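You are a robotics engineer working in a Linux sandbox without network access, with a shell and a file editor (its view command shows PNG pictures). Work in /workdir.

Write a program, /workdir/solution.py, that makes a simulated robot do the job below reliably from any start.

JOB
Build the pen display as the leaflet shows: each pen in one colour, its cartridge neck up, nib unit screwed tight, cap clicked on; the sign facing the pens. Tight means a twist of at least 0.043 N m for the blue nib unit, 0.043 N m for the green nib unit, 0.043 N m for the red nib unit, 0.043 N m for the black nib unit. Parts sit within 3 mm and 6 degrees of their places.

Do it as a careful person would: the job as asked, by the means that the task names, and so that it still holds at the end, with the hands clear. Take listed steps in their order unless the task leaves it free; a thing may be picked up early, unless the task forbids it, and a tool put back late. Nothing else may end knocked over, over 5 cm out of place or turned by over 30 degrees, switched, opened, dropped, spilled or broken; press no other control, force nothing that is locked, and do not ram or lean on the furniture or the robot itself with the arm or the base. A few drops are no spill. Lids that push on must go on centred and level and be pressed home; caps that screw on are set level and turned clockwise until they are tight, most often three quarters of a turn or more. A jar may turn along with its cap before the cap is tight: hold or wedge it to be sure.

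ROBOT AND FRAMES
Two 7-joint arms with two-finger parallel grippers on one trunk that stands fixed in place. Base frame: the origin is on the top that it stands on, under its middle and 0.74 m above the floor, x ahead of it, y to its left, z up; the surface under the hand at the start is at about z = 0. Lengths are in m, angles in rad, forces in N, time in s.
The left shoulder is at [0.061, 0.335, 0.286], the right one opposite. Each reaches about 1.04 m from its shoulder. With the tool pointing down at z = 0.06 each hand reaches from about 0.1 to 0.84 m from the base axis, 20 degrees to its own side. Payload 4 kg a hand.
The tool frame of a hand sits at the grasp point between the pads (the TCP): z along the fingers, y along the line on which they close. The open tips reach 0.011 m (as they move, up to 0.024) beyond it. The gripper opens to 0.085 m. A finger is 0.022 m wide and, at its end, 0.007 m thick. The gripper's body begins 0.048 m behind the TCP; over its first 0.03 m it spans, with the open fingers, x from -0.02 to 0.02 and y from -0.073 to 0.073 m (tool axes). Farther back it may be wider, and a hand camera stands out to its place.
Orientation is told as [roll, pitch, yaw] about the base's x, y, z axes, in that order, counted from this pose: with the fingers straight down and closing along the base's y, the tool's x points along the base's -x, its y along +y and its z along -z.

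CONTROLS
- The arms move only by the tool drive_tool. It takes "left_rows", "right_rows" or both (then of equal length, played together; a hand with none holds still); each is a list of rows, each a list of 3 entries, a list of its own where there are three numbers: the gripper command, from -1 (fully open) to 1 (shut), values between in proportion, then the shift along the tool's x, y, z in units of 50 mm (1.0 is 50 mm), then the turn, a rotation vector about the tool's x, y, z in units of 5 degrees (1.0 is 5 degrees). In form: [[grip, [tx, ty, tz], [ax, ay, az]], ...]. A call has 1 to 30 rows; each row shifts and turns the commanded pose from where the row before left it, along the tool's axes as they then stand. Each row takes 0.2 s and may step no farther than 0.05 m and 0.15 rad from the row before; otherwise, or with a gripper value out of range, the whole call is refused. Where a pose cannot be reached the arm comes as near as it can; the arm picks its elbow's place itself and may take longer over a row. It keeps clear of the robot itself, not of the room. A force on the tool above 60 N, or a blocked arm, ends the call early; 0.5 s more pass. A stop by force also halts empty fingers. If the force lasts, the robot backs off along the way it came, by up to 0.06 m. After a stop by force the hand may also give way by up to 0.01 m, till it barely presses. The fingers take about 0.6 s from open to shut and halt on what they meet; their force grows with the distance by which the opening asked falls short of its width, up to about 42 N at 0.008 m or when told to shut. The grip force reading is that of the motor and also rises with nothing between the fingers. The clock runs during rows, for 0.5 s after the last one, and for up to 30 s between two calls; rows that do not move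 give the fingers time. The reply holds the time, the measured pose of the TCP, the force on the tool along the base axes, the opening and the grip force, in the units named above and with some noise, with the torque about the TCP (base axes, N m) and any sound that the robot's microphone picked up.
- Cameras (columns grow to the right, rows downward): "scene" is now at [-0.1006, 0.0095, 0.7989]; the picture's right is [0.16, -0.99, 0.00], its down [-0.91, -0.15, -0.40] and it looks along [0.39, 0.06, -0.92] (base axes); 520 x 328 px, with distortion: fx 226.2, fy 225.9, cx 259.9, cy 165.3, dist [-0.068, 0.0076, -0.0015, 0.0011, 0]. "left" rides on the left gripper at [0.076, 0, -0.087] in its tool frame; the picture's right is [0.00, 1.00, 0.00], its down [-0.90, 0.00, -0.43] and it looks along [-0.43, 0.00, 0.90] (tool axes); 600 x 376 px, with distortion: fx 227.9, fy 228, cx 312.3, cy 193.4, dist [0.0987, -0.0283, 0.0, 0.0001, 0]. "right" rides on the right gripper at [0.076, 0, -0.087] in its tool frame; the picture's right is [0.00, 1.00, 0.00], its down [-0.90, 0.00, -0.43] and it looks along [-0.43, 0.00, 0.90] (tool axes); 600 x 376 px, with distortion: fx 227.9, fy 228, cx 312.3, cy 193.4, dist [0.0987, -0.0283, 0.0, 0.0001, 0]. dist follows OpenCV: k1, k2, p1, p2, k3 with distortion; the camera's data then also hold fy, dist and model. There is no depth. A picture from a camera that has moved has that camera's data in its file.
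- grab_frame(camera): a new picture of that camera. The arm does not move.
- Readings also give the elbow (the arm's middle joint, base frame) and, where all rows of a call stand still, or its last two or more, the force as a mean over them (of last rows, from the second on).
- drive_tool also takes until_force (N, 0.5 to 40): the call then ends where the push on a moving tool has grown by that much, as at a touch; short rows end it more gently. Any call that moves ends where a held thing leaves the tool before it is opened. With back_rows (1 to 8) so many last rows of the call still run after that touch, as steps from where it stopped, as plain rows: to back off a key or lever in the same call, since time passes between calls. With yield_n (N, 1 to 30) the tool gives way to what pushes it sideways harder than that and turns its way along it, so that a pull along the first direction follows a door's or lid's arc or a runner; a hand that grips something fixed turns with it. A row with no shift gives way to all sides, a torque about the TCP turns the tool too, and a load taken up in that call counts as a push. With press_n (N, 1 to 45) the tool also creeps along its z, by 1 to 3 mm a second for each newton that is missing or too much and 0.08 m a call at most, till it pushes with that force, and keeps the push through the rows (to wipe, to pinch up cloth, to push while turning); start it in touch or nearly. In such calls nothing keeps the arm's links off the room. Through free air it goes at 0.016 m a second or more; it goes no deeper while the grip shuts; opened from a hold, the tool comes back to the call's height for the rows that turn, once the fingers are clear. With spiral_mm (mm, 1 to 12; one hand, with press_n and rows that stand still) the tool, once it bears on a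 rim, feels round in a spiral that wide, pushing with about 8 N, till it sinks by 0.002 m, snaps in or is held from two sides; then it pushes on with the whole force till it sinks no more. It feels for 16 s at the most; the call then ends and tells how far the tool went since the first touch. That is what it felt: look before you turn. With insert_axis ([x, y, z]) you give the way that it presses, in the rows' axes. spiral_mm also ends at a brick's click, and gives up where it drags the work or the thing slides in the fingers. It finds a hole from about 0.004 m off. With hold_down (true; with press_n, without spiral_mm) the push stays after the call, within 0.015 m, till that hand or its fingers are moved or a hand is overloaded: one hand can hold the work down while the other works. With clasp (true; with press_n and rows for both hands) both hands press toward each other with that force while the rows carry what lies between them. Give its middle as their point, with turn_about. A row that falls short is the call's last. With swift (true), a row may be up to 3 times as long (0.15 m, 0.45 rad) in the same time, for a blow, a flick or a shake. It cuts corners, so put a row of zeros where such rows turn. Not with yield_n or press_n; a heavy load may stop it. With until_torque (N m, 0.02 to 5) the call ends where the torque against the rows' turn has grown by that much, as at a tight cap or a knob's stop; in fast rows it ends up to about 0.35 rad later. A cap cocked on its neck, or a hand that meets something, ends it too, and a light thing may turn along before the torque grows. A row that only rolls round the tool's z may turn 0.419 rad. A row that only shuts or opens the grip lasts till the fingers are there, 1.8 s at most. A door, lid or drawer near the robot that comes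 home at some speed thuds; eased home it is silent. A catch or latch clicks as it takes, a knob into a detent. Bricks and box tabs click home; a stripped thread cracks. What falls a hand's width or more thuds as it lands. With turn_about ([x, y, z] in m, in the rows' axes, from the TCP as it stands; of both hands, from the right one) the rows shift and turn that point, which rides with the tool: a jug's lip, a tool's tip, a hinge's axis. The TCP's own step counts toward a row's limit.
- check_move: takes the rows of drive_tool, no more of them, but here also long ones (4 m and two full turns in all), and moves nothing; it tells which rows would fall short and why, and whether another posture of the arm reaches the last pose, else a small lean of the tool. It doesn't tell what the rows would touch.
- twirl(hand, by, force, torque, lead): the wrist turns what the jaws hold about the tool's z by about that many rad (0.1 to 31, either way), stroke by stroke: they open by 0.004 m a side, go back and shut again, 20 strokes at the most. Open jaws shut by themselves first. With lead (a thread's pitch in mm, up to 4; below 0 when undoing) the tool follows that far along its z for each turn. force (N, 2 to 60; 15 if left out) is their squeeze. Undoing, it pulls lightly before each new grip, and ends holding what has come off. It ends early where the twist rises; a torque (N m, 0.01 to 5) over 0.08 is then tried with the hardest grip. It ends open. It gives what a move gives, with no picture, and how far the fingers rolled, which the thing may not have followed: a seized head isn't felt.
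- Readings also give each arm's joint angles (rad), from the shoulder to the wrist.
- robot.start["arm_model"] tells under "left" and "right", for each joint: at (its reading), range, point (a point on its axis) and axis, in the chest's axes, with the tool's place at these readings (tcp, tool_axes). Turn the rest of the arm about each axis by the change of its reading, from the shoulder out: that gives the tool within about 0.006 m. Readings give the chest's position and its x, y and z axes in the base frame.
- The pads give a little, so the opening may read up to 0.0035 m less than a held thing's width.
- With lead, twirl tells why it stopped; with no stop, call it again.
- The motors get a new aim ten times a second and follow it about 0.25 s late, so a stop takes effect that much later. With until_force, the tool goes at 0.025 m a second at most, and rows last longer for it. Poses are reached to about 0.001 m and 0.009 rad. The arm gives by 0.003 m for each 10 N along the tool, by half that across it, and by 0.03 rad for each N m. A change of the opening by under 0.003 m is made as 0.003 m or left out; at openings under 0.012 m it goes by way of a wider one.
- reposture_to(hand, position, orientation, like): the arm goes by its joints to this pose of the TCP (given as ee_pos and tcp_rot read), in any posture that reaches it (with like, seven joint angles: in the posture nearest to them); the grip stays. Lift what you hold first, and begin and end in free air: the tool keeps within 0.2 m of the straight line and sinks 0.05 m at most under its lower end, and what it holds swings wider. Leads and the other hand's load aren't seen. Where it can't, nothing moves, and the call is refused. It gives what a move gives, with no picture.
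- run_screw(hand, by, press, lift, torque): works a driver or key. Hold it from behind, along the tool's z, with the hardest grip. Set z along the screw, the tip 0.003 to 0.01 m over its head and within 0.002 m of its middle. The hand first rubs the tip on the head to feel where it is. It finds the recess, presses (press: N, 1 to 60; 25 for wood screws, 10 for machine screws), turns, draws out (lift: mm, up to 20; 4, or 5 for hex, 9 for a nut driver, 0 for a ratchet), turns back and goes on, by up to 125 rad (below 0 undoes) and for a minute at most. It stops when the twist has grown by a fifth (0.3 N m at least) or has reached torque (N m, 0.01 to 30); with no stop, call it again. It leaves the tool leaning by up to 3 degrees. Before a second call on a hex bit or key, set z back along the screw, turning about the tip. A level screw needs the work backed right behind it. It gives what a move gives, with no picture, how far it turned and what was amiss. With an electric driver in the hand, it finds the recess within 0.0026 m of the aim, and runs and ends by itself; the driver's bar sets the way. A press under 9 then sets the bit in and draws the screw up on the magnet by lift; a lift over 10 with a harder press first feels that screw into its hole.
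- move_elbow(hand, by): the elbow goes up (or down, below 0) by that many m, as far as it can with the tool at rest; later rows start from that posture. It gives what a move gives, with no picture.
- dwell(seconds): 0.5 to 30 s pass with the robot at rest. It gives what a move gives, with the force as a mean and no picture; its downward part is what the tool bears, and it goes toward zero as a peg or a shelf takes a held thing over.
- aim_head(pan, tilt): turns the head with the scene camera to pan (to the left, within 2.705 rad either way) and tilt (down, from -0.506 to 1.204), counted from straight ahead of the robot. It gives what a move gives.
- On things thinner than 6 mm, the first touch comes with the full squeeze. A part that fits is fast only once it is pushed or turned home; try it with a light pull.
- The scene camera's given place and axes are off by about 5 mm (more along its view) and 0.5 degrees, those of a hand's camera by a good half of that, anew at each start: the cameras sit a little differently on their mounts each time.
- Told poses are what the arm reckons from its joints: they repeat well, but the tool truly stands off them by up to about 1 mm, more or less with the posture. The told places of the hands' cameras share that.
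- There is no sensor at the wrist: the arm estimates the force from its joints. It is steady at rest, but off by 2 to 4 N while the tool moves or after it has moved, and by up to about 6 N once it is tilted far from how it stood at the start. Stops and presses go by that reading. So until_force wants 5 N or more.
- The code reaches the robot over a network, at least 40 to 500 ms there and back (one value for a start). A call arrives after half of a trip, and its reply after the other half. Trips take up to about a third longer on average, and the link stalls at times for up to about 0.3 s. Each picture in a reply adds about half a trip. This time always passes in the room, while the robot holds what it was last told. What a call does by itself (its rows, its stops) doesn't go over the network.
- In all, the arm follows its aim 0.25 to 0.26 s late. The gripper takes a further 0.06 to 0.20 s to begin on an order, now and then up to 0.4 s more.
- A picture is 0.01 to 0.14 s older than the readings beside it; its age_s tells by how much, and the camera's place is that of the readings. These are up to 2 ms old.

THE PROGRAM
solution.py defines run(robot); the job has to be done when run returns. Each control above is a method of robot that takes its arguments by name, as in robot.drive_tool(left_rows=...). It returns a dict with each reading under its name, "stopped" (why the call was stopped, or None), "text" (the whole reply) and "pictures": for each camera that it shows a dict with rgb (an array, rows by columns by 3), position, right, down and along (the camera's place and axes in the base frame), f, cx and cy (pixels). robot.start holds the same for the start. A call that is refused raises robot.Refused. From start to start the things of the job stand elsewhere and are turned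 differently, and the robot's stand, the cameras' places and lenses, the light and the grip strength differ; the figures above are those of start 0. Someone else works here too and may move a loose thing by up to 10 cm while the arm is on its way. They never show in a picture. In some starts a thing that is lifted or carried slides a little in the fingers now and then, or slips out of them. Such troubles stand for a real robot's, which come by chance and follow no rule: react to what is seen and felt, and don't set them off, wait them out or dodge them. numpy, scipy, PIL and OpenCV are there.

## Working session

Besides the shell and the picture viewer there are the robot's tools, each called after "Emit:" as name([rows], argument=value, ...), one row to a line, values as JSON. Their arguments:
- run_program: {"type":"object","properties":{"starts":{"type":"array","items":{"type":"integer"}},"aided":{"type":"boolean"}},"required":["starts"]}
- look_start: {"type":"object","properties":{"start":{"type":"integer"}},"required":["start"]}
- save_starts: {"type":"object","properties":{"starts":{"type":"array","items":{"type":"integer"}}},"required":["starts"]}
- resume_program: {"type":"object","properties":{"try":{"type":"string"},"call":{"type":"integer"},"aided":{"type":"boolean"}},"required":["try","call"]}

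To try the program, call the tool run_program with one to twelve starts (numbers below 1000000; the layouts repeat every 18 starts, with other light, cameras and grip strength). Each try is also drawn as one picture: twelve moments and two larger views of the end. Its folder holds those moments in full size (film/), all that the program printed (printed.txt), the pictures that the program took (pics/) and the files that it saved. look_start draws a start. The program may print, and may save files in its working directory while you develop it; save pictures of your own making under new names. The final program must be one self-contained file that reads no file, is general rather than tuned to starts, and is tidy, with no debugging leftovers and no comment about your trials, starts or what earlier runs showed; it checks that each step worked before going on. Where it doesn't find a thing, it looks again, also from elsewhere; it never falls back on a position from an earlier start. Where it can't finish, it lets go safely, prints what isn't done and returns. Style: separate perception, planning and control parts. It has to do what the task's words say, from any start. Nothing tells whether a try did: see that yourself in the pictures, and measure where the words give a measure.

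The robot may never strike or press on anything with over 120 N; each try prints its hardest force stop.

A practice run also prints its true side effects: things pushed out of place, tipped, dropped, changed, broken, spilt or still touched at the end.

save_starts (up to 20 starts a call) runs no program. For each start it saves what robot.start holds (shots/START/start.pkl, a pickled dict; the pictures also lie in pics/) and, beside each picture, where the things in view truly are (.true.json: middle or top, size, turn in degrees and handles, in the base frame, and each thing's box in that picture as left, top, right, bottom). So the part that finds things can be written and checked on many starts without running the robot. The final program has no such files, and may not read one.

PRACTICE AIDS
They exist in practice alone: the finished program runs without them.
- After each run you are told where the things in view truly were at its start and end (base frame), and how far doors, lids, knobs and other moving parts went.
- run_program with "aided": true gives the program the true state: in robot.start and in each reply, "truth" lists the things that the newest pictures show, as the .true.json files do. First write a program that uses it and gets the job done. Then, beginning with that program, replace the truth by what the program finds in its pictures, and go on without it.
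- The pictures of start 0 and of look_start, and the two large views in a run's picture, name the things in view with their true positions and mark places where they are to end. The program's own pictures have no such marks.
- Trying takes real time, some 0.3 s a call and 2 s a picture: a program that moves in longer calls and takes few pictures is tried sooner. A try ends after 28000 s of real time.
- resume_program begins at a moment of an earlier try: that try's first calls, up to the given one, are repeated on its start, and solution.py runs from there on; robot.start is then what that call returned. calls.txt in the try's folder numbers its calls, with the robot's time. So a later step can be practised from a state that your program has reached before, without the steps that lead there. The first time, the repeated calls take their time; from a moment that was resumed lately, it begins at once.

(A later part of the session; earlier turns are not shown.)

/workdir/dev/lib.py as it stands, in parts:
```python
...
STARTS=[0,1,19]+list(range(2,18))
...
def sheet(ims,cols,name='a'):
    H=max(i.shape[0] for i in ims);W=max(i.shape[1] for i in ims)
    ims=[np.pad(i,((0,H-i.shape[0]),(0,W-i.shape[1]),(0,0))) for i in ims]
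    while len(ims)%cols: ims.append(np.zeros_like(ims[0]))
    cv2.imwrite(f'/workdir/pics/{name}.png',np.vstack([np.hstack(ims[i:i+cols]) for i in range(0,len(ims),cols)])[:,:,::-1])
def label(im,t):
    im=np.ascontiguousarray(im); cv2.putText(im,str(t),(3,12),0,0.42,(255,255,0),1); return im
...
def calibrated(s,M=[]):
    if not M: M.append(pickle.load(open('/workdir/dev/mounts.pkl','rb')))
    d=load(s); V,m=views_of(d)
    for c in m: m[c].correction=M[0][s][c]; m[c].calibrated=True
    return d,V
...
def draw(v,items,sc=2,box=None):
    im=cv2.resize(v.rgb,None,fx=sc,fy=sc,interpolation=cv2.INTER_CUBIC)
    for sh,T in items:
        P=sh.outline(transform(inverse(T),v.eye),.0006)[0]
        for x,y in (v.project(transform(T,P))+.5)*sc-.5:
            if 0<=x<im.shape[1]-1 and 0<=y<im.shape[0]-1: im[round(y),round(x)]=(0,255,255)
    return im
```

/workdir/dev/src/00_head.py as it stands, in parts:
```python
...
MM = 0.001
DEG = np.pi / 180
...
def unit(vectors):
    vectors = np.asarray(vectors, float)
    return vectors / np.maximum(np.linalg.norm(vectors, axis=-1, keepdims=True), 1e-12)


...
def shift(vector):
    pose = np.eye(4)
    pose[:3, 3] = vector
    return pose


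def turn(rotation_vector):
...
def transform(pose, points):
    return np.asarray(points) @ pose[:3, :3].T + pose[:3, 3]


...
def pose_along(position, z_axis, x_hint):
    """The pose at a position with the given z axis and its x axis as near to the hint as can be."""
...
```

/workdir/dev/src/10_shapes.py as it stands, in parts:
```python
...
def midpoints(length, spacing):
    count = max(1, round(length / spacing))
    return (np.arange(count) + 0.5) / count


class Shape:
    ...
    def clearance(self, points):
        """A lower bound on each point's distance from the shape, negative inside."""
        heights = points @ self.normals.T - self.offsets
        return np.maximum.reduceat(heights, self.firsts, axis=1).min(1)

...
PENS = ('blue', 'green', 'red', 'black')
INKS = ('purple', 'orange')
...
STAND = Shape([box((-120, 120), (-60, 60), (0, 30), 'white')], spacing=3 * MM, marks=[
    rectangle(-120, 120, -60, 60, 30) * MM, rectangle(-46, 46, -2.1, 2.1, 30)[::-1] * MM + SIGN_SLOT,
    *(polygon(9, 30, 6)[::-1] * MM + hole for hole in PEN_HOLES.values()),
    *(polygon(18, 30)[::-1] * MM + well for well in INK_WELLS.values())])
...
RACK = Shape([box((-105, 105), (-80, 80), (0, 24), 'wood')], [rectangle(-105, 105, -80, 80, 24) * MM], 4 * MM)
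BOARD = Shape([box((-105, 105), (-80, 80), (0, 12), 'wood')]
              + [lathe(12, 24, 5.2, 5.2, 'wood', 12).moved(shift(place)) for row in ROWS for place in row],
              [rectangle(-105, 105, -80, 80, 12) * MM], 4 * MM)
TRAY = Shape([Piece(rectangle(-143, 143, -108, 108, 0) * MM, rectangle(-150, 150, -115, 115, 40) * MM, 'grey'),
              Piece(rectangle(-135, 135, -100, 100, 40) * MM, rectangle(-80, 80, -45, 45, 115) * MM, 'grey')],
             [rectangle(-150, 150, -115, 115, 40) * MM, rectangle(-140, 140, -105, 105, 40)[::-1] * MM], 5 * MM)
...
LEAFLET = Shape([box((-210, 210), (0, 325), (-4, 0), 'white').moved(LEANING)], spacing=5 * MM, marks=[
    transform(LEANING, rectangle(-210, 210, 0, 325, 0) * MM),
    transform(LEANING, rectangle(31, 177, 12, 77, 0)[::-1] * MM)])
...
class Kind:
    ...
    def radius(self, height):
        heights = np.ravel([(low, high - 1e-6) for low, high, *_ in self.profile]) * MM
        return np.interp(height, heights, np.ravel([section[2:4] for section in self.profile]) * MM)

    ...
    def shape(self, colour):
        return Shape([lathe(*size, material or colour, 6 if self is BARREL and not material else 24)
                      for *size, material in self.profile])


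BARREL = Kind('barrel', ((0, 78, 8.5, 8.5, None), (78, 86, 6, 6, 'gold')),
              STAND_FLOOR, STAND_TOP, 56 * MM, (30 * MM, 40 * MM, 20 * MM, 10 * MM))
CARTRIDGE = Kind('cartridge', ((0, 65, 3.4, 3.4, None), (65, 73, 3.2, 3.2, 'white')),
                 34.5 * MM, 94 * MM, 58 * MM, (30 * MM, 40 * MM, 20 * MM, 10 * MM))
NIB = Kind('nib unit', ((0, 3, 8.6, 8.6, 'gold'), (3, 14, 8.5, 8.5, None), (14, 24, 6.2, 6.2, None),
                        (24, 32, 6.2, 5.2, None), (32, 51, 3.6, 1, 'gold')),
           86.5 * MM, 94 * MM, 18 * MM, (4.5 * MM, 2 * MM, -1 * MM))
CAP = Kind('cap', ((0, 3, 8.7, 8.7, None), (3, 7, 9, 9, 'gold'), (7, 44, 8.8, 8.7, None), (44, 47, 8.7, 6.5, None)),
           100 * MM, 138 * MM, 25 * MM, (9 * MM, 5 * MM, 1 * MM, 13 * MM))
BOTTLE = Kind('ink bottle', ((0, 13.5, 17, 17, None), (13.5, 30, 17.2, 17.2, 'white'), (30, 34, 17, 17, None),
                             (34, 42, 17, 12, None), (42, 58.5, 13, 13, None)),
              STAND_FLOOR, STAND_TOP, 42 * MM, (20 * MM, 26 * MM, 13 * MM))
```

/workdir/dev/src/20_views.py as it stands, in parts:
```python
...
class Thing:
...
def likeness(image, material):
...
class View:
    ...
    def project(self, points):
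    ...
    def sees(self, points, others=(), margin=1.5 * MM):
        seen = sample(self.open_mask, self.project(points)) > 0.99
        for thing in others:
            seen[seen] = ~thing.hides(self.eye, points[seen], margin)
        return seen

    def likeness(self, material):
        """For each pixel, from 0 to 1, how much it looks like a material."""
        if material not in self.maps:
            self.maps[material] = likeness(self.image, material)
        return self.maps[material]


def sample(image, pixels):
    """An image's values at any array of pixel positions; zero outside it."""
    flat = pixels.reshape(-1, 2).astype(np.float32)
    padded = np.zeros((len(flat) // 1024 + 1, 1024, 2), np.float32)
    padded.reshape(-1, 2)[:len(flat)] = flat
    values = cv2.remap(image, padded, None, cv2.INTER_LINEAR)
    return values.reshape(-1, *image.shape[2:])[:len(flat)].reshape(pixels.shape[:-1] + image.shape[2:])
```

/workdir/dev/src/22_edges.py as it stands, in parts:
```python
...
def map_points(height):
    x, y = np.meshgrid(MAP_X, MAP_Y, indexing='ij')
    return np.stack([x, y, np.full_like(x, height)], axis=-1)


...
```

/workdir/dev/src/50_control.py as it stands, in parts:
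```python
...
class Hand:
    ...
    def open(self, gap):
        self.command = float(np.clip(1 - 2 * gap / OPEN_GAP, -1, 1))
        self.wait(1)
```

```bash
cd /workdir; cat dev/src/40_kinematics.py dev/src/50_control.py dev/lib.py dev/collect.py
```

```text
# ======================================================================================================
# Planning
# ======================================================================================================

class Arm:
    """The kinematics of one arm."""

    def __init__(self, model, chest):
        self.rest = np.array(model['at'])
        self.low, self.high = np.array(model['range']).T
        self.points = np.array(model['point']) + chest
        self.axes = unit(model['axis'])
        self.skews = np.array([skew(direction) for direction in self.axes])
        tool_x, _, tool_z = model['tool_axes']
        self.tool = pose_along(np.array(model['tcp']) + chest, tool_z, tool_x)
        self.shoulder = self.points[1]
        self.upper, self.fore = np.linalg.norm(self.points[[3, 5]] - self.points[[1, 3]], axis=1)
        self.hand = np.linalg.norm(origin(self.tool) - self.points[5])
        self.nearest = np.sqrt(self.upper ** 2 + self.fore ** 2 + 2 * self.upper * self.fore * np.cos(self.high[3]))

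    def forward(self, joints):
        """The tool's pose, and a point and the direction of each joint's axis."""
        angles = (joints - self.rest)[:, None, None]
        turns = np.eye(3) + np.sin(angles) * self.skews + (1 - np.cos(angles)) * self.skews @ self.skews
        steps = np.tile(np.eye(4), (7, 1, 1))
        steps[:, :3, :3] = turns
        steps[:, :3, 3] = self.points - np.einsum('nij,nj->ni', turns, self.points)
        frames = np.array(list(itertools.accumulate(steps, np.matmul)))
        points = np.einsum('nij,nj->ni', frames[:, :3, :3], self.points) + frames[:, :3, 3]
        return frames[-1] @ self.tool, points, np.einsum('nij,nj->ni', frames[:, :3, :3], self.axes)

    def track(self, joints, goal):
        """The joints after a small move to the goal, made with the least joint motion; None if it falls short."""
        free = np.ones(7)
        for _ in range(8):
            tool, points, axes = self.forward(joints)
            error = np.r_[origin(goal) - origin(tool), np.cross(tool[:3, :3].T, goal[:3, :3].T).sum(0) / 2]
            if np.abs(error).max() < 0.5 * MM:
                return joints
            jacobian = np.vstack([np.cross(axes, origin(tool) - points).T, axes.T]) * free
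            wanted = joints + jacobian.T @ np.linalg.solve(jacobian @ jacobian.T + 1e-6 * np.eye(6), error)
            joints = np.clip(wanted, self.low + 0.02, self.high - 0.02)
            free = free * (joints == wanted)
        return None

    def follow(self, joints, poses):
        """The joints at each pose of a path; None if the arm can't follow it."""
        postures = []
        for pose in poses:
            ahead = self.track(joints, pose)
            if ahead is None or np.abs(ahead - joints).max() > 0.6:
                return None
            postures.append(joints := ahead)
        return postures

    def highest_elbow(self, wrist):
        reach = np.linalg.norm(wrist - self.shoulder)
        toward = (wrist - self.shoulder) / reach
        along = np.clip((self.upper ** 2 - self.fore ** 2 + reach ** 2) / (2 * reach), -self.upper, self.upper)
        return self.shoulder + along * toward + np.sqrt(self.upper ** 2 - along ** 2) * unit(Z - toward[2] * toward)

    def lean(self, joints):
        """The angle by which the elbow stands off its highest place."""
        _, points, _ = self.forward(joints)
        toward = points[5] - self.shoulder
        return angle_between(np.cross(toward, points[3] - self.shoulder), np.cross(toward, Z))

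    def ease(self, tool):
        """How far a pose lies within the arm's reach with its elbow up, in metres; negative outside."""
        wrist = origin(tool) - self.hand * axis(tool)
        span = wrist - self.shoulder
        reach = np.linalg.norm(span)
        bend = angle_between(wrist - self.highest_elbow(wrist), axis(tool))
        return min(reach - self.nearest - 0.015, self.upper + self.fore - 0.015 - reach,
                   np.linalg.norm(span[:2]) - 0.14, (self.high[5] - 0.12 - bend) * 0.2)

    def posture(self, tool):
        """Joints that reach a pose with the elbow up."""
        joints = np.array([0, 0.4, 0, 1.8, 0, 0.9, 0])
        for _ in range(3):
            start = self.forward(joints)[0]
            for pose in interpolate(start, tool):
                ahead = self.track(joints, pose)
                joints = joints if ahead is None else ahead
            joints[[2, 4]] = 0
        return joints


def interpolate(start, goal, step=0.045, turn_step=0.14, winding=0):
    """Poses along a straight line; the tool's z swings the short way, and a winding adds a full roll about it."""
    tilt = swing(axis(start), axis(goal))
    roll = yaw_of(inverse(turn(tilt) @ start) @ goal) + 2 * np.pi * winding
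    count = int(max(1, np.ceil(distance(start, goal) / step), np.ceil(np.hypot(np.linalg.norm(tilt), roll) / turn_step)))
    poses = []
    for part in np.arange(1, count + 1) / count:
        pose = turn(tilt * part) @ start @ turn(Z * roll * part)
        pose[:3, 3] = origin(start) + part * (origin(goal) - origin(start))
        poses.append(pose)
    return poses


def looking(eye, target, top):
    """The tool's pose that aims its camera from the eye at the target, the picture's top toward a direction."""
    along = np.asarray(target, float) - eye
    return pose_along(eye, along, np.cross(along, top)) @ inverse(CAMERA_IN_TOOL)


# ======================================================================================================
# Control
# ======================================================================================================

TOOL_DOWN = np.diag([-1.0, 1, -1])


class Hand:
    """One arm with its gripper and camera: its readings and its elementary moves."""

    def __init__(self, robot, readings, name):
        self.robot, self.readings, self.name = robot, readings, name
        self.arm = Arm(readings['arm_model'][name], np.array(readings['chest position']))
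        self.command = -1.0

    @property
    def pose(self):
        pose = shift(self.readings[self.name + '_ee_pos'])
        pose[:3, :3] = Rotation.from_euler('xyz', self.readings[self.name + '_tcp_rot']).as_matrix() @ TOOL_DOWN
        return pose

    @property
    def joints(self):
        return np.array(self.readings[self.name + '_joint angles'])

    @property
    def gap(self):
        return float(np.clip(self.readings[self.name + '_finger_gap'], 0, OPEN_GAP))

    def call(self, control, **arguments):
        reply = getattr(self.robot, control)(**arguments)
        self.readings.update(reply)
        return reply

    def drive(self, rows, **options):
        return self.call('drive_tool', **{self.name + '_rows': rows}, **options)

    def move(self, poses, **options):
        """Drives through the poses; gives the reason if the move was stopped on the way."""
        for first in range(0, len(poses), 30):
            chunk = poses[first:first + 30]
            previous = poses[first - 1] if first else self.pose
            steps = [inverse(a) @ b for a, b in zip([previous] + chunk, chunk)]
            rows = [[self.command, (origin(s) / 0.05).tolist(), (rotation_of(s) / (5 * DEG)).tolist()] for s in steps]
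            stopped = self.drive(rows, **options)['stopped']
            if stopped:
                return stopped
        return None

    def line(self, goal, step=0.03, **options):
        return self.move(interpolate(self.pose, goal, step), **options)

    def wait(self, rows, **options):
        return self.drive([[self.command, [0, 0, 0], [0, 0, 0]]] * rows, **options)

    def open(self, gap):
        self.command = float(np.clip(1 - 2 * gap / OPEN_GAP, -1, 1))
        self.wait(1)
import glob,pickle,time,sys,os
import numpy as np, cv2
np.set_printoptions(suppress=True,precision=2,linewidth=170)
for _f in sorted(glob.glob('/workdir/dev/src/*.py')):
    exec(compile(open(_f).read(),_f,'exec'))
STARTS=[0,1,19]+list(range(2,18))
def load(s): return pickle.load(open(sorted(glob.glob(f'/workdir/runs/*_start{s}/data.pkl'))[-1],'rb'))
def tpose(t):
    """true pose, origin at the middle"""
    a=(t['yaw']-90)*DEG; ti=t['tilt']*DEG
    if t['tilt']==0: return shift(t['centre'])@turn(Z*t['yaw']*DEG)
    return pose_along(t['centre'],heading(a)*np.sin(ti)+Z*np.cos(ti),heading(a+np.pi/2))
def rdpose(rd,h):
    p=shift(rd[h+'_ee_pos']); p[:3,:3]=Rotation.from_euler('xyz',rd[h+'_tcp_rot']).as_matrix()@np.diag([-1.,1,-1]); return p
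def rawproj(p,P):
    q=(P-p['position'])@np.c_[p['right'],p['down'],p['along']]; x=q[...,:2]/q[...,2:]; r2=(x*x).sum(-1,keepdims=True)
    return x*(1+p['dist'][0]*r2+p['dist'][1]*r2*r2)*p['f']+[p['cx'],p['cy']]
def sheet(ims,cols,name='a'):
    H=max(i.shape[0] for i in ims);W=max(i.shape[1] for i in ims)
    ims=[np.pad(i,((0,H-i.shape[0]),(0,W-i.shape[1]),(0,0))) for i in ims]
    while len(ims)%cols: ims.append(np.zeros_like(ims[0]))
    cv2.imwrite(f'/workdir/pics/{name}.png',np.vstack([np.hstack(ims[i:i+cols]) for i in range(0,len(ims),cols)])[:,:,::-1])
def label(im,t):
    im=np.ascontiguousarray(im); cv2.putText(im,str(t),(3,12),0,0.42,(255,255,0),1); return im
def views_of(d,mounts=None):
    mounts=mounts or {'left':Mount(),'right':Mount()}; out=[]
    for p in d['pics']:
        if p['tag'] in('away','gripper'): continue
        c=p['cam']; o='left' if c=='right' else 'right'
        v=View(p['pic'],mounts[c],[(rdpose(p['rd'],h),float(np.clip(p['rd'][h+'_finger_gap'],0,OPEN_GAP))) for h in(c,o)]); v.tag=p['tag']; v.cam=c; v.truth={t['name']:t for t in p['truth']}; v.rgb=p['pic']['rgb']; out.append(v)
    return out,mounts
def calibrated(s,M=[]):
    if not M: M.append(pickle.load(open('/workdir/dev/mounts.pkl','rb')))
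    d=load(s); V,m=views_of(d)
    for c in m: m[c].correction=M[0][s][c]; m[c].calibrated=True
    return d,V
def err(p,t,sym=360): return np.r_[(origin(p)[:2]-t['centre'][:2])*1000,(yaw_of(p)/DEG-t['yaw']+sym/2)%sym-sym/2]
def draw(v,items,sc=2,box=None):
    im=cv2.resize(v.rgb,None,fx=sc,fy=sc,interpolation=cv2.INTER_CUBIC)
    for sh,T in items:
        P=sh.outline(transform(inverse(T),v.eye),.0006)[0]
        for x,y in (v.project(transform(T,P))+.5)*sc-.5:
            if 0<=x<im.shape[1]-1 and 0<=y<im.shape[0]-1: im[round(y),round(x)]=(0,255,255)
    return im
import pickle, time
LOG=open('log.txt','w')
np.set_printoptions(suppress=True,precision=3,linewidth=150)
def P(*a): LOG.write(' '.join(map(str,a))+'\n'); LOG.flush()
def travel(h,goal,hmin=0.24):
    best=None; s=h.pose
    for w in (0,1,-1):
        a=s.copy(); a[2,3]=max(a[2,3],hmin); b=goal.copy(); b[2,3]=max(b[2,3],hmin)
        poses=(interpolate(s,a) if distance(s,a)>.002 else [])+interpolate(a,b,winding=w)+(interpolate(b,goal) if distance(b,goal)>.002 else [])
        qs=h.arm.follow(h.joints,poses)
        if qs is None: continue
        c=len(poses)+60*h.arm.lean(qs[-1])+25*max(0,abs(qs[-1][[0,2,4]]).max()-1.3)
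        if best is None or c<best[0]: best=(c,poses,qs)
    if best is None: P('no route',h.name,origin(goal),h.arm.ease(goal)); return False
    r=h.move(best[1]+[best[1][-1]]); q=best[2][-1]
    P(h.name,'t',h.readings['time_s'],len(best[1]),'err',(origin(h.pose)-origin(goal))*1000,np.linalg.norm(rotation_of(inverse(goal)@h.pose)).round(4),'dq',abs(h.joints-q).max().round(3),'lean',round(h.arm.lean(h.joints),2),h.joints,r,[l for l in h.readings['text'].split('\n') if 'reach' in l or 'heard' in l])
    if h.arm.lean(h.joints)>.5:
        h.call('move_elbow',hand=h.name,by=.3); P(' elbow t',h.readings['time_s'],round(h.arm.lean(h.joints),2),h.joints)
    return True
def run(robot):
    t0=time.time(); rd=dict(robot.start); L,R=[Hand(robot,rd,n) for n in('left','right')]
    T={}; pics=[]
    def note(r):
        for t in r['truth']: T[t['name']]=t
    def snap(h,tag):
        n=h if isinstance(h,str) else h.name
        r=robot.grab_frame(camera=n); note(r); pics.append(dict(tag=tag,cam=n,pic=r['pictures'][n],rd={k:v for k,v in rd.items() if k not in('pictures','truth','arm_model')},truth=r['truth']))
    def look(h,eye,target,top,tag,hmin=.24):
        g=looking(np.array(eye,float),target,-top)
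        if h.arm.ease(g)<0: P('skip',tag,h.name); return False
        if travel(h,g,hmin): snap(h,tag); return True
    def park(h):
        s=1 if h is L else -1
        travel(h,pose_along([.27,s*.56,.36],-Z,heading(180*DEG-s*20*DEG)),.3)
    note(robot.start)
    L.call('aim_head',pan=2.5,tilt=-.3); snap('scene','away')
    for h in (L,R): h.line(pose_along([.38,h.pose[1,3],.36],-Z,-X),.045)
    park(R)
    st=T['pen stand']; S=np.array([*st['centre'][:2],.03]); ya=st['yaw']*DEG
    for h,s in((L,1),(R,-1)):
        look(h,[.22,s*.03,.36],[.33,s*.03,0],X,'survey',.28)
        look(h,[.22,s*.24,.36],[.33,s*.22,0],X,'survey',.28)
        look(h,[.27,s*.47,.36],[.33,s*.40,0],X,'survey',.28)
        look(h,[.42,s*.30,.38],[.33,s*.27,0],-X,'survey',.28)
        look(h,[.42,s*.02,.38],[.33,s*.02,0],-X,'survey',.28)
        for az,lean,ht in((0,.03,.2),(s*90,.11,.2),(180,.12,.17),(-s*90,.09,.24)):
            d=heading(az*DEG)
            look(h,S+d*lean+Z*ht,S,-d,'stand',.2)
        if h is L:
            B=np.array(T['blue pen barrel']['centre'])+[-.02,.025,0]
            for az,lean,ht in((180,.09,.22),(-90,.12,.21),(-20,.08,.23)):
                d=heading(az*DEG); look(h,B+d*lean+Z*ht,B,-d,'rack',.2)
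            look(h,[.3,-.05,.3],[.56,-.14,.12],Z,'leaflet',.26)
            look(h,[.3,.55,.4],[.3,.9,0],Y,'away',.3)
            park(L)
    names=[n for n in T if 'nib' in n or 'cap' in n or 'bottle' in n]
    rng=np.random.default_rng(0)
    for n in sorted(names,key=lambda n:T[n]['centre'][1]):
        c=np.array(T[n]['centre'])
        for k in range(8):
            d=heading(rng.uniform(0,2*np.pi)); eye=c+d*rng.uniform(.03,.1)+Z*.19
            g=looking(eye,c,d)
            if max(eye[0],g[0,3],(origin(g)-.2*axis(g))[0])<.44 and R.arm.ease(g)>0:
                if look(R,eye,c,-d,'close '+n,.18): break
    pickle.dump(dict(pics=pics,truth=T,start=robot.start),open('data.pkl','wb'))
    P(len(names),len(T),'real',time.time()-t0,'from',t0); P(list(T))
```

```bash
cd /workdir; cat > /tmp/t.py <<'E'
exec(open('/workdir/dev/lib.py').read())
d,V=calibrated(0)
print([(v.cam,v.tag) for v in V])
for n,t in d['truth'].items(): print(n,{k:(np.round(v,4).tolist() if not isinstance(v,(str,dict)) else v) for k,v in t.items() if k not in('name','box')})
sv=[v for v in V if v.tag=='survey']
sheet([label(v.rgb.copy(),v.cam) for v in sv[5:]]+[label(sv[1].rgb.copy(),'l')],3)
print(d['start']['arm_model']['right'])
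E
python /tmp/t.py
```

```text
[('left', 'survey'), ('left', 'survey'), ('left', 'survey'), ('left', 'survey'), ('left', 'survey'), ('left', 'stand'), ('left', 'stand'), ('left', 'stand'), ('left', 'stand'), ('left', 'rack'), ('left', 'rack'), ('left', 'rack'), ('left', 'leaflet'), ('right', 'survey'), ('right', 'survey'), ('right', 'survey'), ('right', 'survey'), ('right', 'survey'), ('right', 'stand'), ('right', 'stand'), ('right', 'stand'), ('right', 'stand'), ('right', 'close red nib unit'), ('right', 'close red pen cap'), ('right', 'close green pen cap'), ('right', 'close purple ink bottle'), ('right', 'close green nib unit'), ('right', 'close orange ink bottle'), ('right', 'close blue nib unit'), ('right', 'close black nib unit'), ('right', 'close blue pen cap')]
pen stand {'centre': [0.296, -0.034, 0.015], 'size': [0.24, 0.12, 0.03], 'yaw': -153.0, 'tilt': 0, 'foot_top_z': [0.0, 0.03]}
blue pen barrel {'centre': [0.335, 0.205, 0.049], 'size': [0.017, 0.02, 0.086], 'yaw': -90.0, 'tilt': 0, 'foot_top_z': [0.006, 0.092]}
blue ink cartridge {'centre': [0.283, 0.255, 0.043], 'size': [0.007, 0.007, 0.073], 'yaw': -90.0, 'tilt': 0, 'foot_top_z': [0.006, 0.079]}
green pen barrel {'centre': [0.335, 0.305, 0.049], 'size': [0.017, 0.02, 0.086], 'yaw': -90.0, 'tilt': 0, 'foot_top_z': [0.006, 0.092]}
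green ink cartridge {'centre': [0.283, 0.155, 0.043], 'size': [0.007, 0.007, 0.073], 'yaw': -90.0, 'tilt': 0, 'foot_top_z': [0.006, 0.079]}
red pen barrel {'centre': [0.335, 0.155, 0.049], 'size': [0.017, 0.02, 0.086], 'yaw': -90.0, 'tilt': 0, 'foot_top_z': [0.006, 0.092]}
red ink cartridge {'centre': [0.283, 0.305, 0.043], 'size': [0.007, 0.007, 0.073], 'yaw': -90.0, 'tilt': 0, 'foot_top_z': [0.006, 0.079]}
black pen barrel {'centre': [0.335, 0.255, 0.049], 'size': [0.017, 0.02, 0.086], 'yaw': -90.0, 'tilt': 0, 'foot_top_z': [0.006, 0.092]}
black ink cartridge {'centre': [0.283, 0.205, 0.043], 'size': [0.007, 0.007, 0.073], 'yaw': -90.0, 'tilt': 0, 'foot_top_z': [0.006, 0.079]}
purple ink bottle {'centre': [0.358, -0.313, 0.041], 'size': [0.034, 0.034, 0.058], 'yaw': 37.0, 'tilt': 0, 'foot_top_z': [0.012, 0.07]}
orange ink bottle {'centre': [0.402, -0.251, 0.041], 'size': [0.034, 0.034, 0.058], 'yaw': -132.0, 'tilt': 0, 'foot_top_z': [0.012, 0.07]}
pen sign {'centre': [0.393, 0.23, 0.061], 'size': [0.09, 0.003, 0.11], 'yaw': -90.0, 'tilt': 0, 'foot_top_z': [0.006, 0.116]}
blue nib unit {'centre': [0.219, -0.221, 0.006], 'size': [0.017, 0.017, 0.051], 'yaw': -37.0, 'tilt': 99, 'foot_top_z': [-0.009, 0.021]}
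blue pen cap {'centre': [0.326, -0.129, 0.009], 'size': [0.018, 0.018, 0.047], 'yaw': 128.0, 'tilt': 90, 'foot_top_z': [-0.004, 0.022]}
green nib unit {'centre': [0.246, -0.311, 0.014], 'size': [0.017, 0.017, 0.051], 'yaw': -150.0, 'tilt': 78, 'foot_top_z': [0.0, 0.028]}
green pen cap {'centre': [0.304, -0.332, 0.021], 'size': [0.018, 0.018, 0.047], 'yaw': 115.0, 'tilt': 90, 'foot_top_z': [0.01, 0.032]}
red nib unit {'centre': [0.395, -0.401, 0.018], 'size': [0.017, 0.017, 0.051], 'yaw': 149.0, 'tilt': 99, 'foot_top_z': [0.003, 0.033]}
black nib unit {'centre': [0.285, -0.184, 0.006], 'size': [0.017, 0.017, 0.051], 'yaw': -110.0, 'tilt': 99, 'foot_top_z': [-0.009, 0.021]}
black pen cap {'centre': [0.483, -0.136, 0.009], 'size': [0.018, 0.018, 0.047], 'yaw': 46.0, 'tilt': 90, 'foot_top_z': [-0.002, 0.02]}
barrel rack {'centre': [0.335, 0.23, 0.012], 'size': [0.21, 0.16, 0.024], 'yaw': -90.0, 'tilt': 0, 'foot_top_z': [0.0, 0.024]}
peg board {'centre': [0.335, -0.3, 0.012], 'size': [0.21, 0.16, 0.024], 'yaw': -90.0, 'tilt': 0, 'foot_top_z': [0.0, 0.024]}
pen leaflet {'centre': [0.587, -0.044, 0.133], 'size': [0.42, 0.193, 0.265], 'yaw': -81.0, 'tilt': 0, 'foot_top_z': [0.0, 0.265]}
teal t-shirt {'centre': [0.563, -0.436, 0.036], 'corners': [[0.462, -0.385, 0.008], [0.61, -0.553, 0.012], [0.662, -0.47, 0.006], [0.492, -0.336, 0.008]], 'top_z': 0.115, 'own_corners': [[0.484, -0.44, 0.005], [0.556, -0.432, 0.005], [0.612, -0.534, 0.005], [0.508, -0.359, 0.005]], 'lies_open': 0.2, 'neck': [0.647, -0.459, 0.009]}
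red pen cap {'centre': [0.266, -0.392, 0.021], 'size': [0.018, 0.018, 0.047], 'yaw': 1.0, 'tilt': 91, 'foot_top_z': [0.01, 0.032]}
returns basket {'centre': [0.56, -0.445, 0.02], 'size': [0.3, 0.23, 0.04], 'yaw': -90.0, 'tilt': 0, 'foot_top_z': [0.0, 0.04]}
{'at': [-0.8128, 0.62762, -1.51721, 1.57725, 0.62849, 1.53257, 2.42217], 'range': [[-3.05433, 3.05433], [-2.19911, 2.19911], [-3.05433, 3.05433], [0.03491, 2.53073], [-3.05433, 3.05433], [-2.04204, 2.04204], [-3.05433, 3.05433]], 'point': [[0.06, -0.33, -0.1283], [0.0561, -0.3337, 0.0], [0.1364, -0.4278, 0.1703], [0.218, -0.5135, 0.3443], [0.3716, -0.3725, 0.3404], [0.4511, -0.3027, 0.3365], [0.4514, -0.3026, 0.1691]], 'axis': [[0.0, 0.0, 1.0], [0.7262, 0.6875, 0.0], [-0.4037, 0.4264, -0.8094], [-0.5167, 0.6238, 0.5864], [-0.7523, -0.6577, 0.0367], [-0.6582, 0.7528, -0.0014], [-0.002, 0.0002, 1.0]], 'slides': [False, False, False, False, False, False, False], 'tcp': [0.4516, -0.3026, 0.027], 'tool_axes': [[-1.0, 0.0009, -0.002], [0.0009, 1.0, -0.0002], [0.002, -0.0002, -1.0]]}
```

View /workdir/pics/a.png

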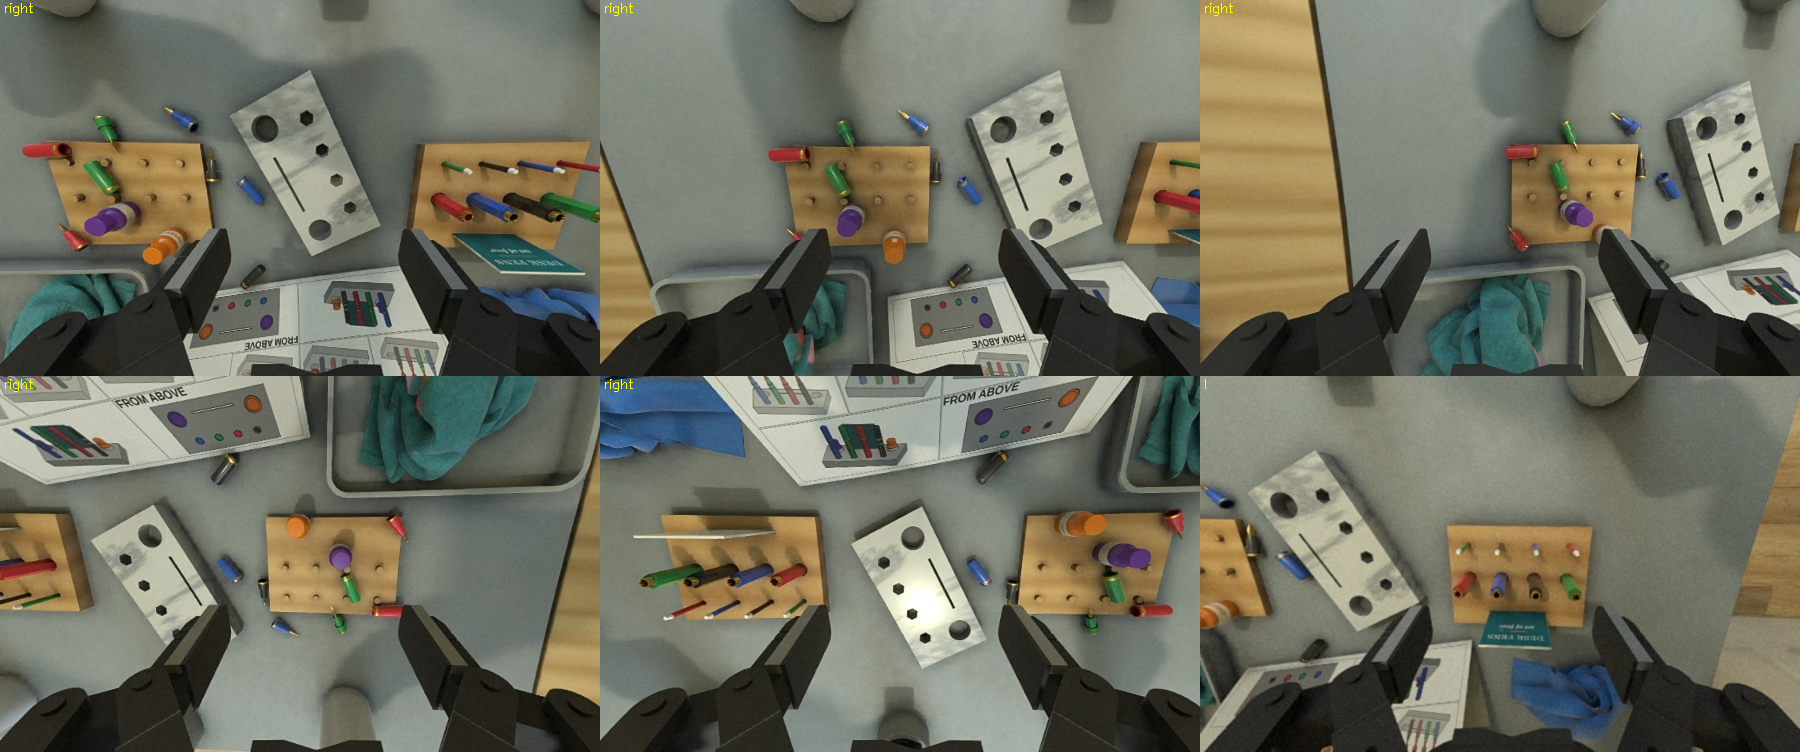

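```bash
cd /workdir; cat > dev/src/24_parts.py <<'E'


def resemblance(views, kind, colour, ends, axes):
    """How well the pictures show a part in each of many placements, given by lower ends and axes; 1 at best."""
    heights, materials = zip(*[(low + share * (high - low), material or colour)
                               for low, high, _, _, material in kind.profile for share in midpoints(high - low, 6)])
    heights, materials = np.array(heights) * MM, np.array(materials)
    radii, body = kind.radius(heights)[:, None], materials == colour
    centres = ends[:, None] + heights[:, None] * axes[:, None]
    scores = []
    for view in views:
        toward = view.eye - centres[:, len(heights) // 2]
        side = unit(np.cross(axes, toward))[:, None]
        front = np.cross(side, axes[:, None])
        beyond = 1.6 * np.linalg.norm(toward[0]) / view.focal[0]
        lean = np.clip(8 * np.sum(unit(toward) * axes, axis=1), -1, 1)[:, None, None] * front
        inside = [centres + radii * (np.cos(angle) * front + np.sin(angle) * side) for angle in (-0.6, 0, 0.6)]
        flanks = [centres + sign * (radii + beyond) * side for sign in (-1, 1)]
        tips = [ends[:, None] + (radii[0] + beyond / 2) * lean - beyond * axes[:, None],
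                ends[:, None] - (radii[-1] + beyond / 2) * lean + (kind.length + beyond) * axes[:, None]]
        inside, flanks, tips = (view.project(np.array(points)) for points in (inside, flanks, tips))
        coloured = view.likeness(colour)
        score = (sample(coloured, inside[:, :, body]).mean((0, 2)) - 0.7 * sample(coloured, flanks).mean((0, 2))
                 - 0.3 * sample(coloured, tips).mean((0, 2)))
        trim = inside[:, :, ~body]
        found = sample(view.likeness(materials[~body][0]), trim) - sample(coloured, trim)
        scores.append(0.75 * score + 0.25 * found.mean((0, 2)) * np.clip(2 * score, 0, 1))
    return np.mean(scores, axis=0)


def colour_spots(views, colour, others, count=8):
    """The places low over the table where the pictures agree on a small patch of a colour, the clearest first."""
    heights = np.array([7, 14, 21, 30, 42, 56]) * MM
    maps = []
    for height in heights:
        total, weight = 0, 0.4
        for view in views:
            pixels = view.project(map_points(height))
            seen = sample(view.open_mask, pixels)
            total, weight = total + seen * sample(view.likeness(colour), pixels), weight + seen
        share = total / weight
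        maps.append(cv2.GaussianBlur(share, (0, 0), 1.2) - cv2.GaussianBlur(share, (0, 0), 7))
    maps = np.array(maps)
    cells = np.argwhere((maps == ndimage.maximum_filter(maps, (11, 9, 9))) & (maps > 0.12))
    spots = np.c_[MAP_X[cells[:, 1]], MAP_Y[cells[:, 2]], heights[cells[:, 0]]][np.argsort(-maps[tuple(cells.T)])]
    for thing in others:
        spots = spots[thing.clearance(spots) > (-4 * MM if thing.shape is BOARD else 1 * MM)]
    return spots[:count]


def views_of_spot(views, spot, others, count=6):
    """The nearest views that show a place and its surroundings."""
    around = spot + np.array([0 * X, X, -X, Y, -Y]) * 0.02
    clear = [view for view in views if view.sees(around).all() and view.sees(spot[None], others, 0)[0]]
    return sorted(clear, key=lambda view: np.linalg.norm(view.eye - spot))[:count]


def match_part(views, kind, colour, spot):
    """The placement of a part through a spot that the pictures best agree with, by a random search, and its score."""
    random = np.random.default_rng(0)
    tilts = np.where(random.random(700) < 0.15, 0, random.normal(90, 18, 700)) * DEG
    yaws = random.uniform(0, 2 * np.pi, 700)
    axes = np.c_[np.sin(tilts) * np.cos(yaws), np.sin(tilts) * np.sin(yaws), np.cos(tilts)]
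    middles = spot + random.uniform(-0.35, 0.35, (700, 1)) * kind.length * axes
    for spread in (3, 2.2, 1.6, 1.1, 0.7, 0.4, 0):
        ends = middles - kind.length / 2 * axes
        lowest = np.minimum.reduce([ends[:, 2] + height * MM * axes[:, 2] - radius * MM * np.hypot(*axes.T[:2])
                                    for section in kind.profile for height, radius in (section[:4:2], section[1:4:2])])
        scores = resemblance(views, kind, colour, ends, axes) - 20 * np.maximum(-lowest, 0)
        best = np.argsort(-scores)[:20]
        noise = random.normal(0, spread, (2, 200, 3)) * (np.arange(200) >= 20)[:, None]
        middles = np.tile(middles[best], (10, 1)) + noise[0] * MM
        axes = unit(np.tile(axes[best], (10, 1)) + noise[1] * 4 * DEG)
    return pose_along(ends[best[0]], axes[0], np.cross(axes[0], Z) + 0.01 * X), float(scores[best[0]])
E
cat > dev/p1.py <<'E'
exec(open('/workdir/dev/lib.py').read())
from multiprocessing import Pool
KN={'pen barrel':BARREL,'ink cartridge':CARTRIDGE,'nib unit':NIB,'pen cap':CAP,'ink bottle':BOTTLE}
def fixtures(T):
    out=[]
    for n,sh in(('pen stand',STAND),('barrel rack',RACK),('peg board',BOARD),('returns basket',TRAY),('pen leaflet',LEAFLET)):
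        if n in T: out.append(Thing(n,sh,shift([*T[n]['centre'][:2],0])@turn(Z*T[n]['yaw']*DEG)))
    return out
def job(s):
    cv2.setNumThreads(1)
    d,V=calibrated(s); sv=[v for v in V if v.tag=='survey']
    T={}
    for v in sv[::-1]: T.update(v.truth)
    T={**d['truth'],**T}; O=fixtures(T); t0=time.time(); L=[]
    for c in PENS+INKS:
        spots=colour_spots(sv,c,O)
        for kn in (('nib unit','pen cap') if c in PENS else ('ink bottle',)):
            res=[]
            for sp in spots:
                vs=views_of_spot(sv,sp,O)
                if len(vs)>1: res.append(match_part(vs,KN[kn],c,sp))
            t=T.get(c+' '+kn)
            if t is None: L.append(f'{c} {kn} no truth {[round(r[1],2) for r in res]}'); continue
            e=[np.linalg.norm(transform(p,KN[kn].length/2*Z)-t['centre'])*1000 for p,_ in res]
            good=[(r[1],x,np.arccos(r[0][2,2])/DEG-t['tilt']) for r,x in zip(res,e) if x<15]; bad=[r[1] for r,x in zip(res,e) if x>=15]
            g=max(good,default=(0,99,0)); b=max(bad,default=0)
            L.append(f"{c[:3]}{kn.split()[kn!='nib unit'][0]} {g[0]:.2f}/{b:.2f} e{g[1]:.0f} t{g[2]:.0f}"+(' !!' if g[0]<b+.03 or g[1]>5 else ''))
    return f'{s} {time.time()-t0:.0f}s '+' | '.join(L)
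if __name__=='__main__':
    with Pool(2) as p:
        for r in p.imap(job,[int(a) for a in sys.argv[1:]] or STARTS): print(r)
E
OMP_NUM_THREADS=1 OPENBLAS_NUM_THREADS=1 python dev/p1.py 0 1 2 3 4 5 6 7
```

```text
0 8s blun 0.77/0.57 e2 t-2 | bluc 0.66/0.48 e1 t1 | gren 0.90/0.72 e3 t8 | grec 0.87/0.73 e2 t3 | redn 0.82/0.71 e3 t-1 | redc 0.91/0.70 e1 t-0 | blan 0.58/0.52 e12 t-6 !! | blac 0.51/0.40 e2 t0 | purb 0.64/0.42 e4 t8 | orab 0.61/0.37 e2 t3
1 6s blun 0.83/0.73 e3 t7 | bluc 0.72/0.64 e11 t-4 !! | gren 0.92/0.69 e1 t-4 | grec 0.77/0.66 e8 t-3 !! | redn 0.87/0.67 e0 t-2 | redc 0.76/0.60 e1 t3 | blan 0.00/0.72 e99 t0 !! | blac 0.73/0.50 e3 t1 | purb 0.69/0.26 e2 t7 | orab 0.89/0.21 e1 t2
2 7s blun 0.80/0.79 e1 t3 !! | bluc 0.67/0.51 e4 t17 | gren 0.70/0.72 e14 t-6 !! | grec 0.78/0.56 e10 t-4 !! | redn 0.80/0.73 e4 t6 | redc 0.85/0.62 e2 t3 | blan 0.71/0.77 e4 t1 !! | blac 0.80/0.51 e2 t12 | purb 0.64/0.38 e3 t6 | orab 0.54/0.28 e3 t5
3 7s blun 0.84/0.75 e1 t3 | bluc 0.74/0.49 e7 t-16 !! | gren 0.99/0.72 e2 t-3 | grec 0.78/0.71 e2 t3 | redn 0.97/0.72 e1 t3 | redc 0.82/0.65 e9 t11 !! | blan 0.60/0.62 e1 t2 !! | blac 0.00/0.45 e99 t0 !! | purb 0.72/0.72 e3 t10 !! | orab 0.64/0.37 e1 t5
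4 8s blun 0.68/0.51 e2 t5 | bluc 0.67/0.44 e2 t-1 | gren 0.66/0.74 e1 t2 !! | grec 0.81/0.50 e2 t-10 | redn 0.86/0.67 e2 t2 | redc 0.73/0.69 e5 t-8 | blan 0.00/0.75 e99 t0 !! | blac 0.00/0.59 e99 t0 !! | purb 0.96/0.44 e3 t4 | orab 0.88/0.33 e2 t1
5 8s blun 0.84/0.76 e1 t-1 | bluc 0.75/0.49 e10 t-0 !! | gren 0.76/0.70 e1 t3 | grec 0.66/0.49 e11 t13 !! | redn 0.82/0.70 e1 t-1 | redc 0.68/0.56 e1 t-0 | blan 0.50/0.56 e3 t-2 !! | blac 0.52/0.40 e12 t-3 !! | purb 0.70/0.41 e3 t7 | orab 0.60/0.16 e1 t2
6 7s blun 0.82/0.78 e1 t9 | bluc 0.76/0.54 e14 t-6 !! | gren 0.89/0.66 e2 t-3 | grec 0.74/0.58 e2 t-2 | redn 0.99/0.67 e1 t-0 | redc 0.97/0.77 e3 t-8 | blan 0.80/0.61 e3 t22 | blac 0.42/0.52 e9 t-8 !! | purb 0.97/0.85 e7 t2 !! | orab 0.66/0.34 e2 t1
7 6s blun 0.79/0.68 e2 t0 | bluc 0.67/0.61 e12 t-5 !! | gren 0.85/0.54 e1 t-1 | grec 0.75/0.62 e1 t0 | redn 0.89/0.59 e3 t14 | redc 0.94/0.78 e3 t-8 | blan 0.00/0.70 e99 t0 !! | blac 0.65/0.63 e2 t4 !! | purb 0.50/0.44 e4 t55 | orab 0.00/0.41 e99 t0 !!
```

```bash
cd /workdir; cat > dev/p2.py <<'E'
exec(open('/workdir/dev/p1.py').read().split('def job')[0])
def crop(v,c,items,half=28,sc=4,mat=None):
    x,y=np.round(v.project(np.array(c))).astype(int)
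    im=draw(v,items,sc) if mat is None else cv2.resize(np.dstack([v.likeness(mat),v.likeness(mat),v.likeness(mat)*(1-v.likeness('gold'))+0]).clip(0,1).__mul__(255).astype(np.uint8),None,fx=sc,fy=sc)
    im=np.pad(im,((half*sc,)*2,(half*sc,)*2,(0,0)))
    return im[y*sc:(y+2*half)*sc,x*sc:(x+2*half)*sc]
if __name__=='__main__':
  ims=[]
  for a in sys.argv[1:]:
    s,c,k=a.split(','); kn={'n':'nib unit','c':'pen cap','b':'ink bottle'}[k]
    d,V=calibrated(int(s)); sv=[v for v in V if v.tag=='survey']
    T={}
    for v in sv[::-1]: T.update(v.truth)
    T={**d['truth'],**T}; O=fixtures(T); t=np.array(T[c+' '+kn]['centre'])
    spots=colour_spots(sv,c,O,30); e=np.linalg.norm(spots-t,axis=1); print(a,t,T[c+' '+kn]['tilt'],'rank',e.argmin(),len(e),e.min().round(3),len(views_of_spot(sv,t,O)))
    vs=views_of_spot(sv,t,O); p,sc=match_part(vs,KN[kn],c,spots[e.argmin()] if e.min()<.025 else t)
    it=[(KN[kn].shape(c),p)]
    ims+=[label(crop(vs[0],t,it),a+' %.2f'%sc),crop(vs[0],t,[],mat=c),crop(vs[1],t,it),crop(vs[1],t,[],mat=c)]
  sheet(ims,8)
E
python dev/p2.py 1,blue,c 1,black,n 2,green,c 3,black,c 4,black,n 4,black,c 5,blue,c 7,orange,b 7,black,n 7,purple,b
```

```text
1,blue,c [ 0.19 -0.11  0.02] 90 rank 1 30 0.002 6
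1,black,n [ 0.14 -0.27  0.01] 99 rank 2 30 0.006 4
2,green,c [ 0.31 -0.31  0.02] 90 rank 1 8 0.01 6
3,black,c [ 0.4  -0.45  0.02] 90 rank 10 30 0.006 3
4,black,n [ 0.36 -0.58  0.01] 99 rank 1 30 0.007 3
4,black,c [ 0.34 -0.47  0.04] 0 rank 2 30 0.02 3
5,blue,c [ 0.3  -0.3   0.02] 90 rank 1 27 0.012 6
7,orange,b [ 0.38 -0.5   0.04] 0 rank 0 22 0.019 2
7,black,n [ 0.29 -0.5   0.02] 99 rank 3 30 0.009 3
7,purple,b [ 0.39 -0.45  0.04] 0 rank 1 6 0.018 2
```

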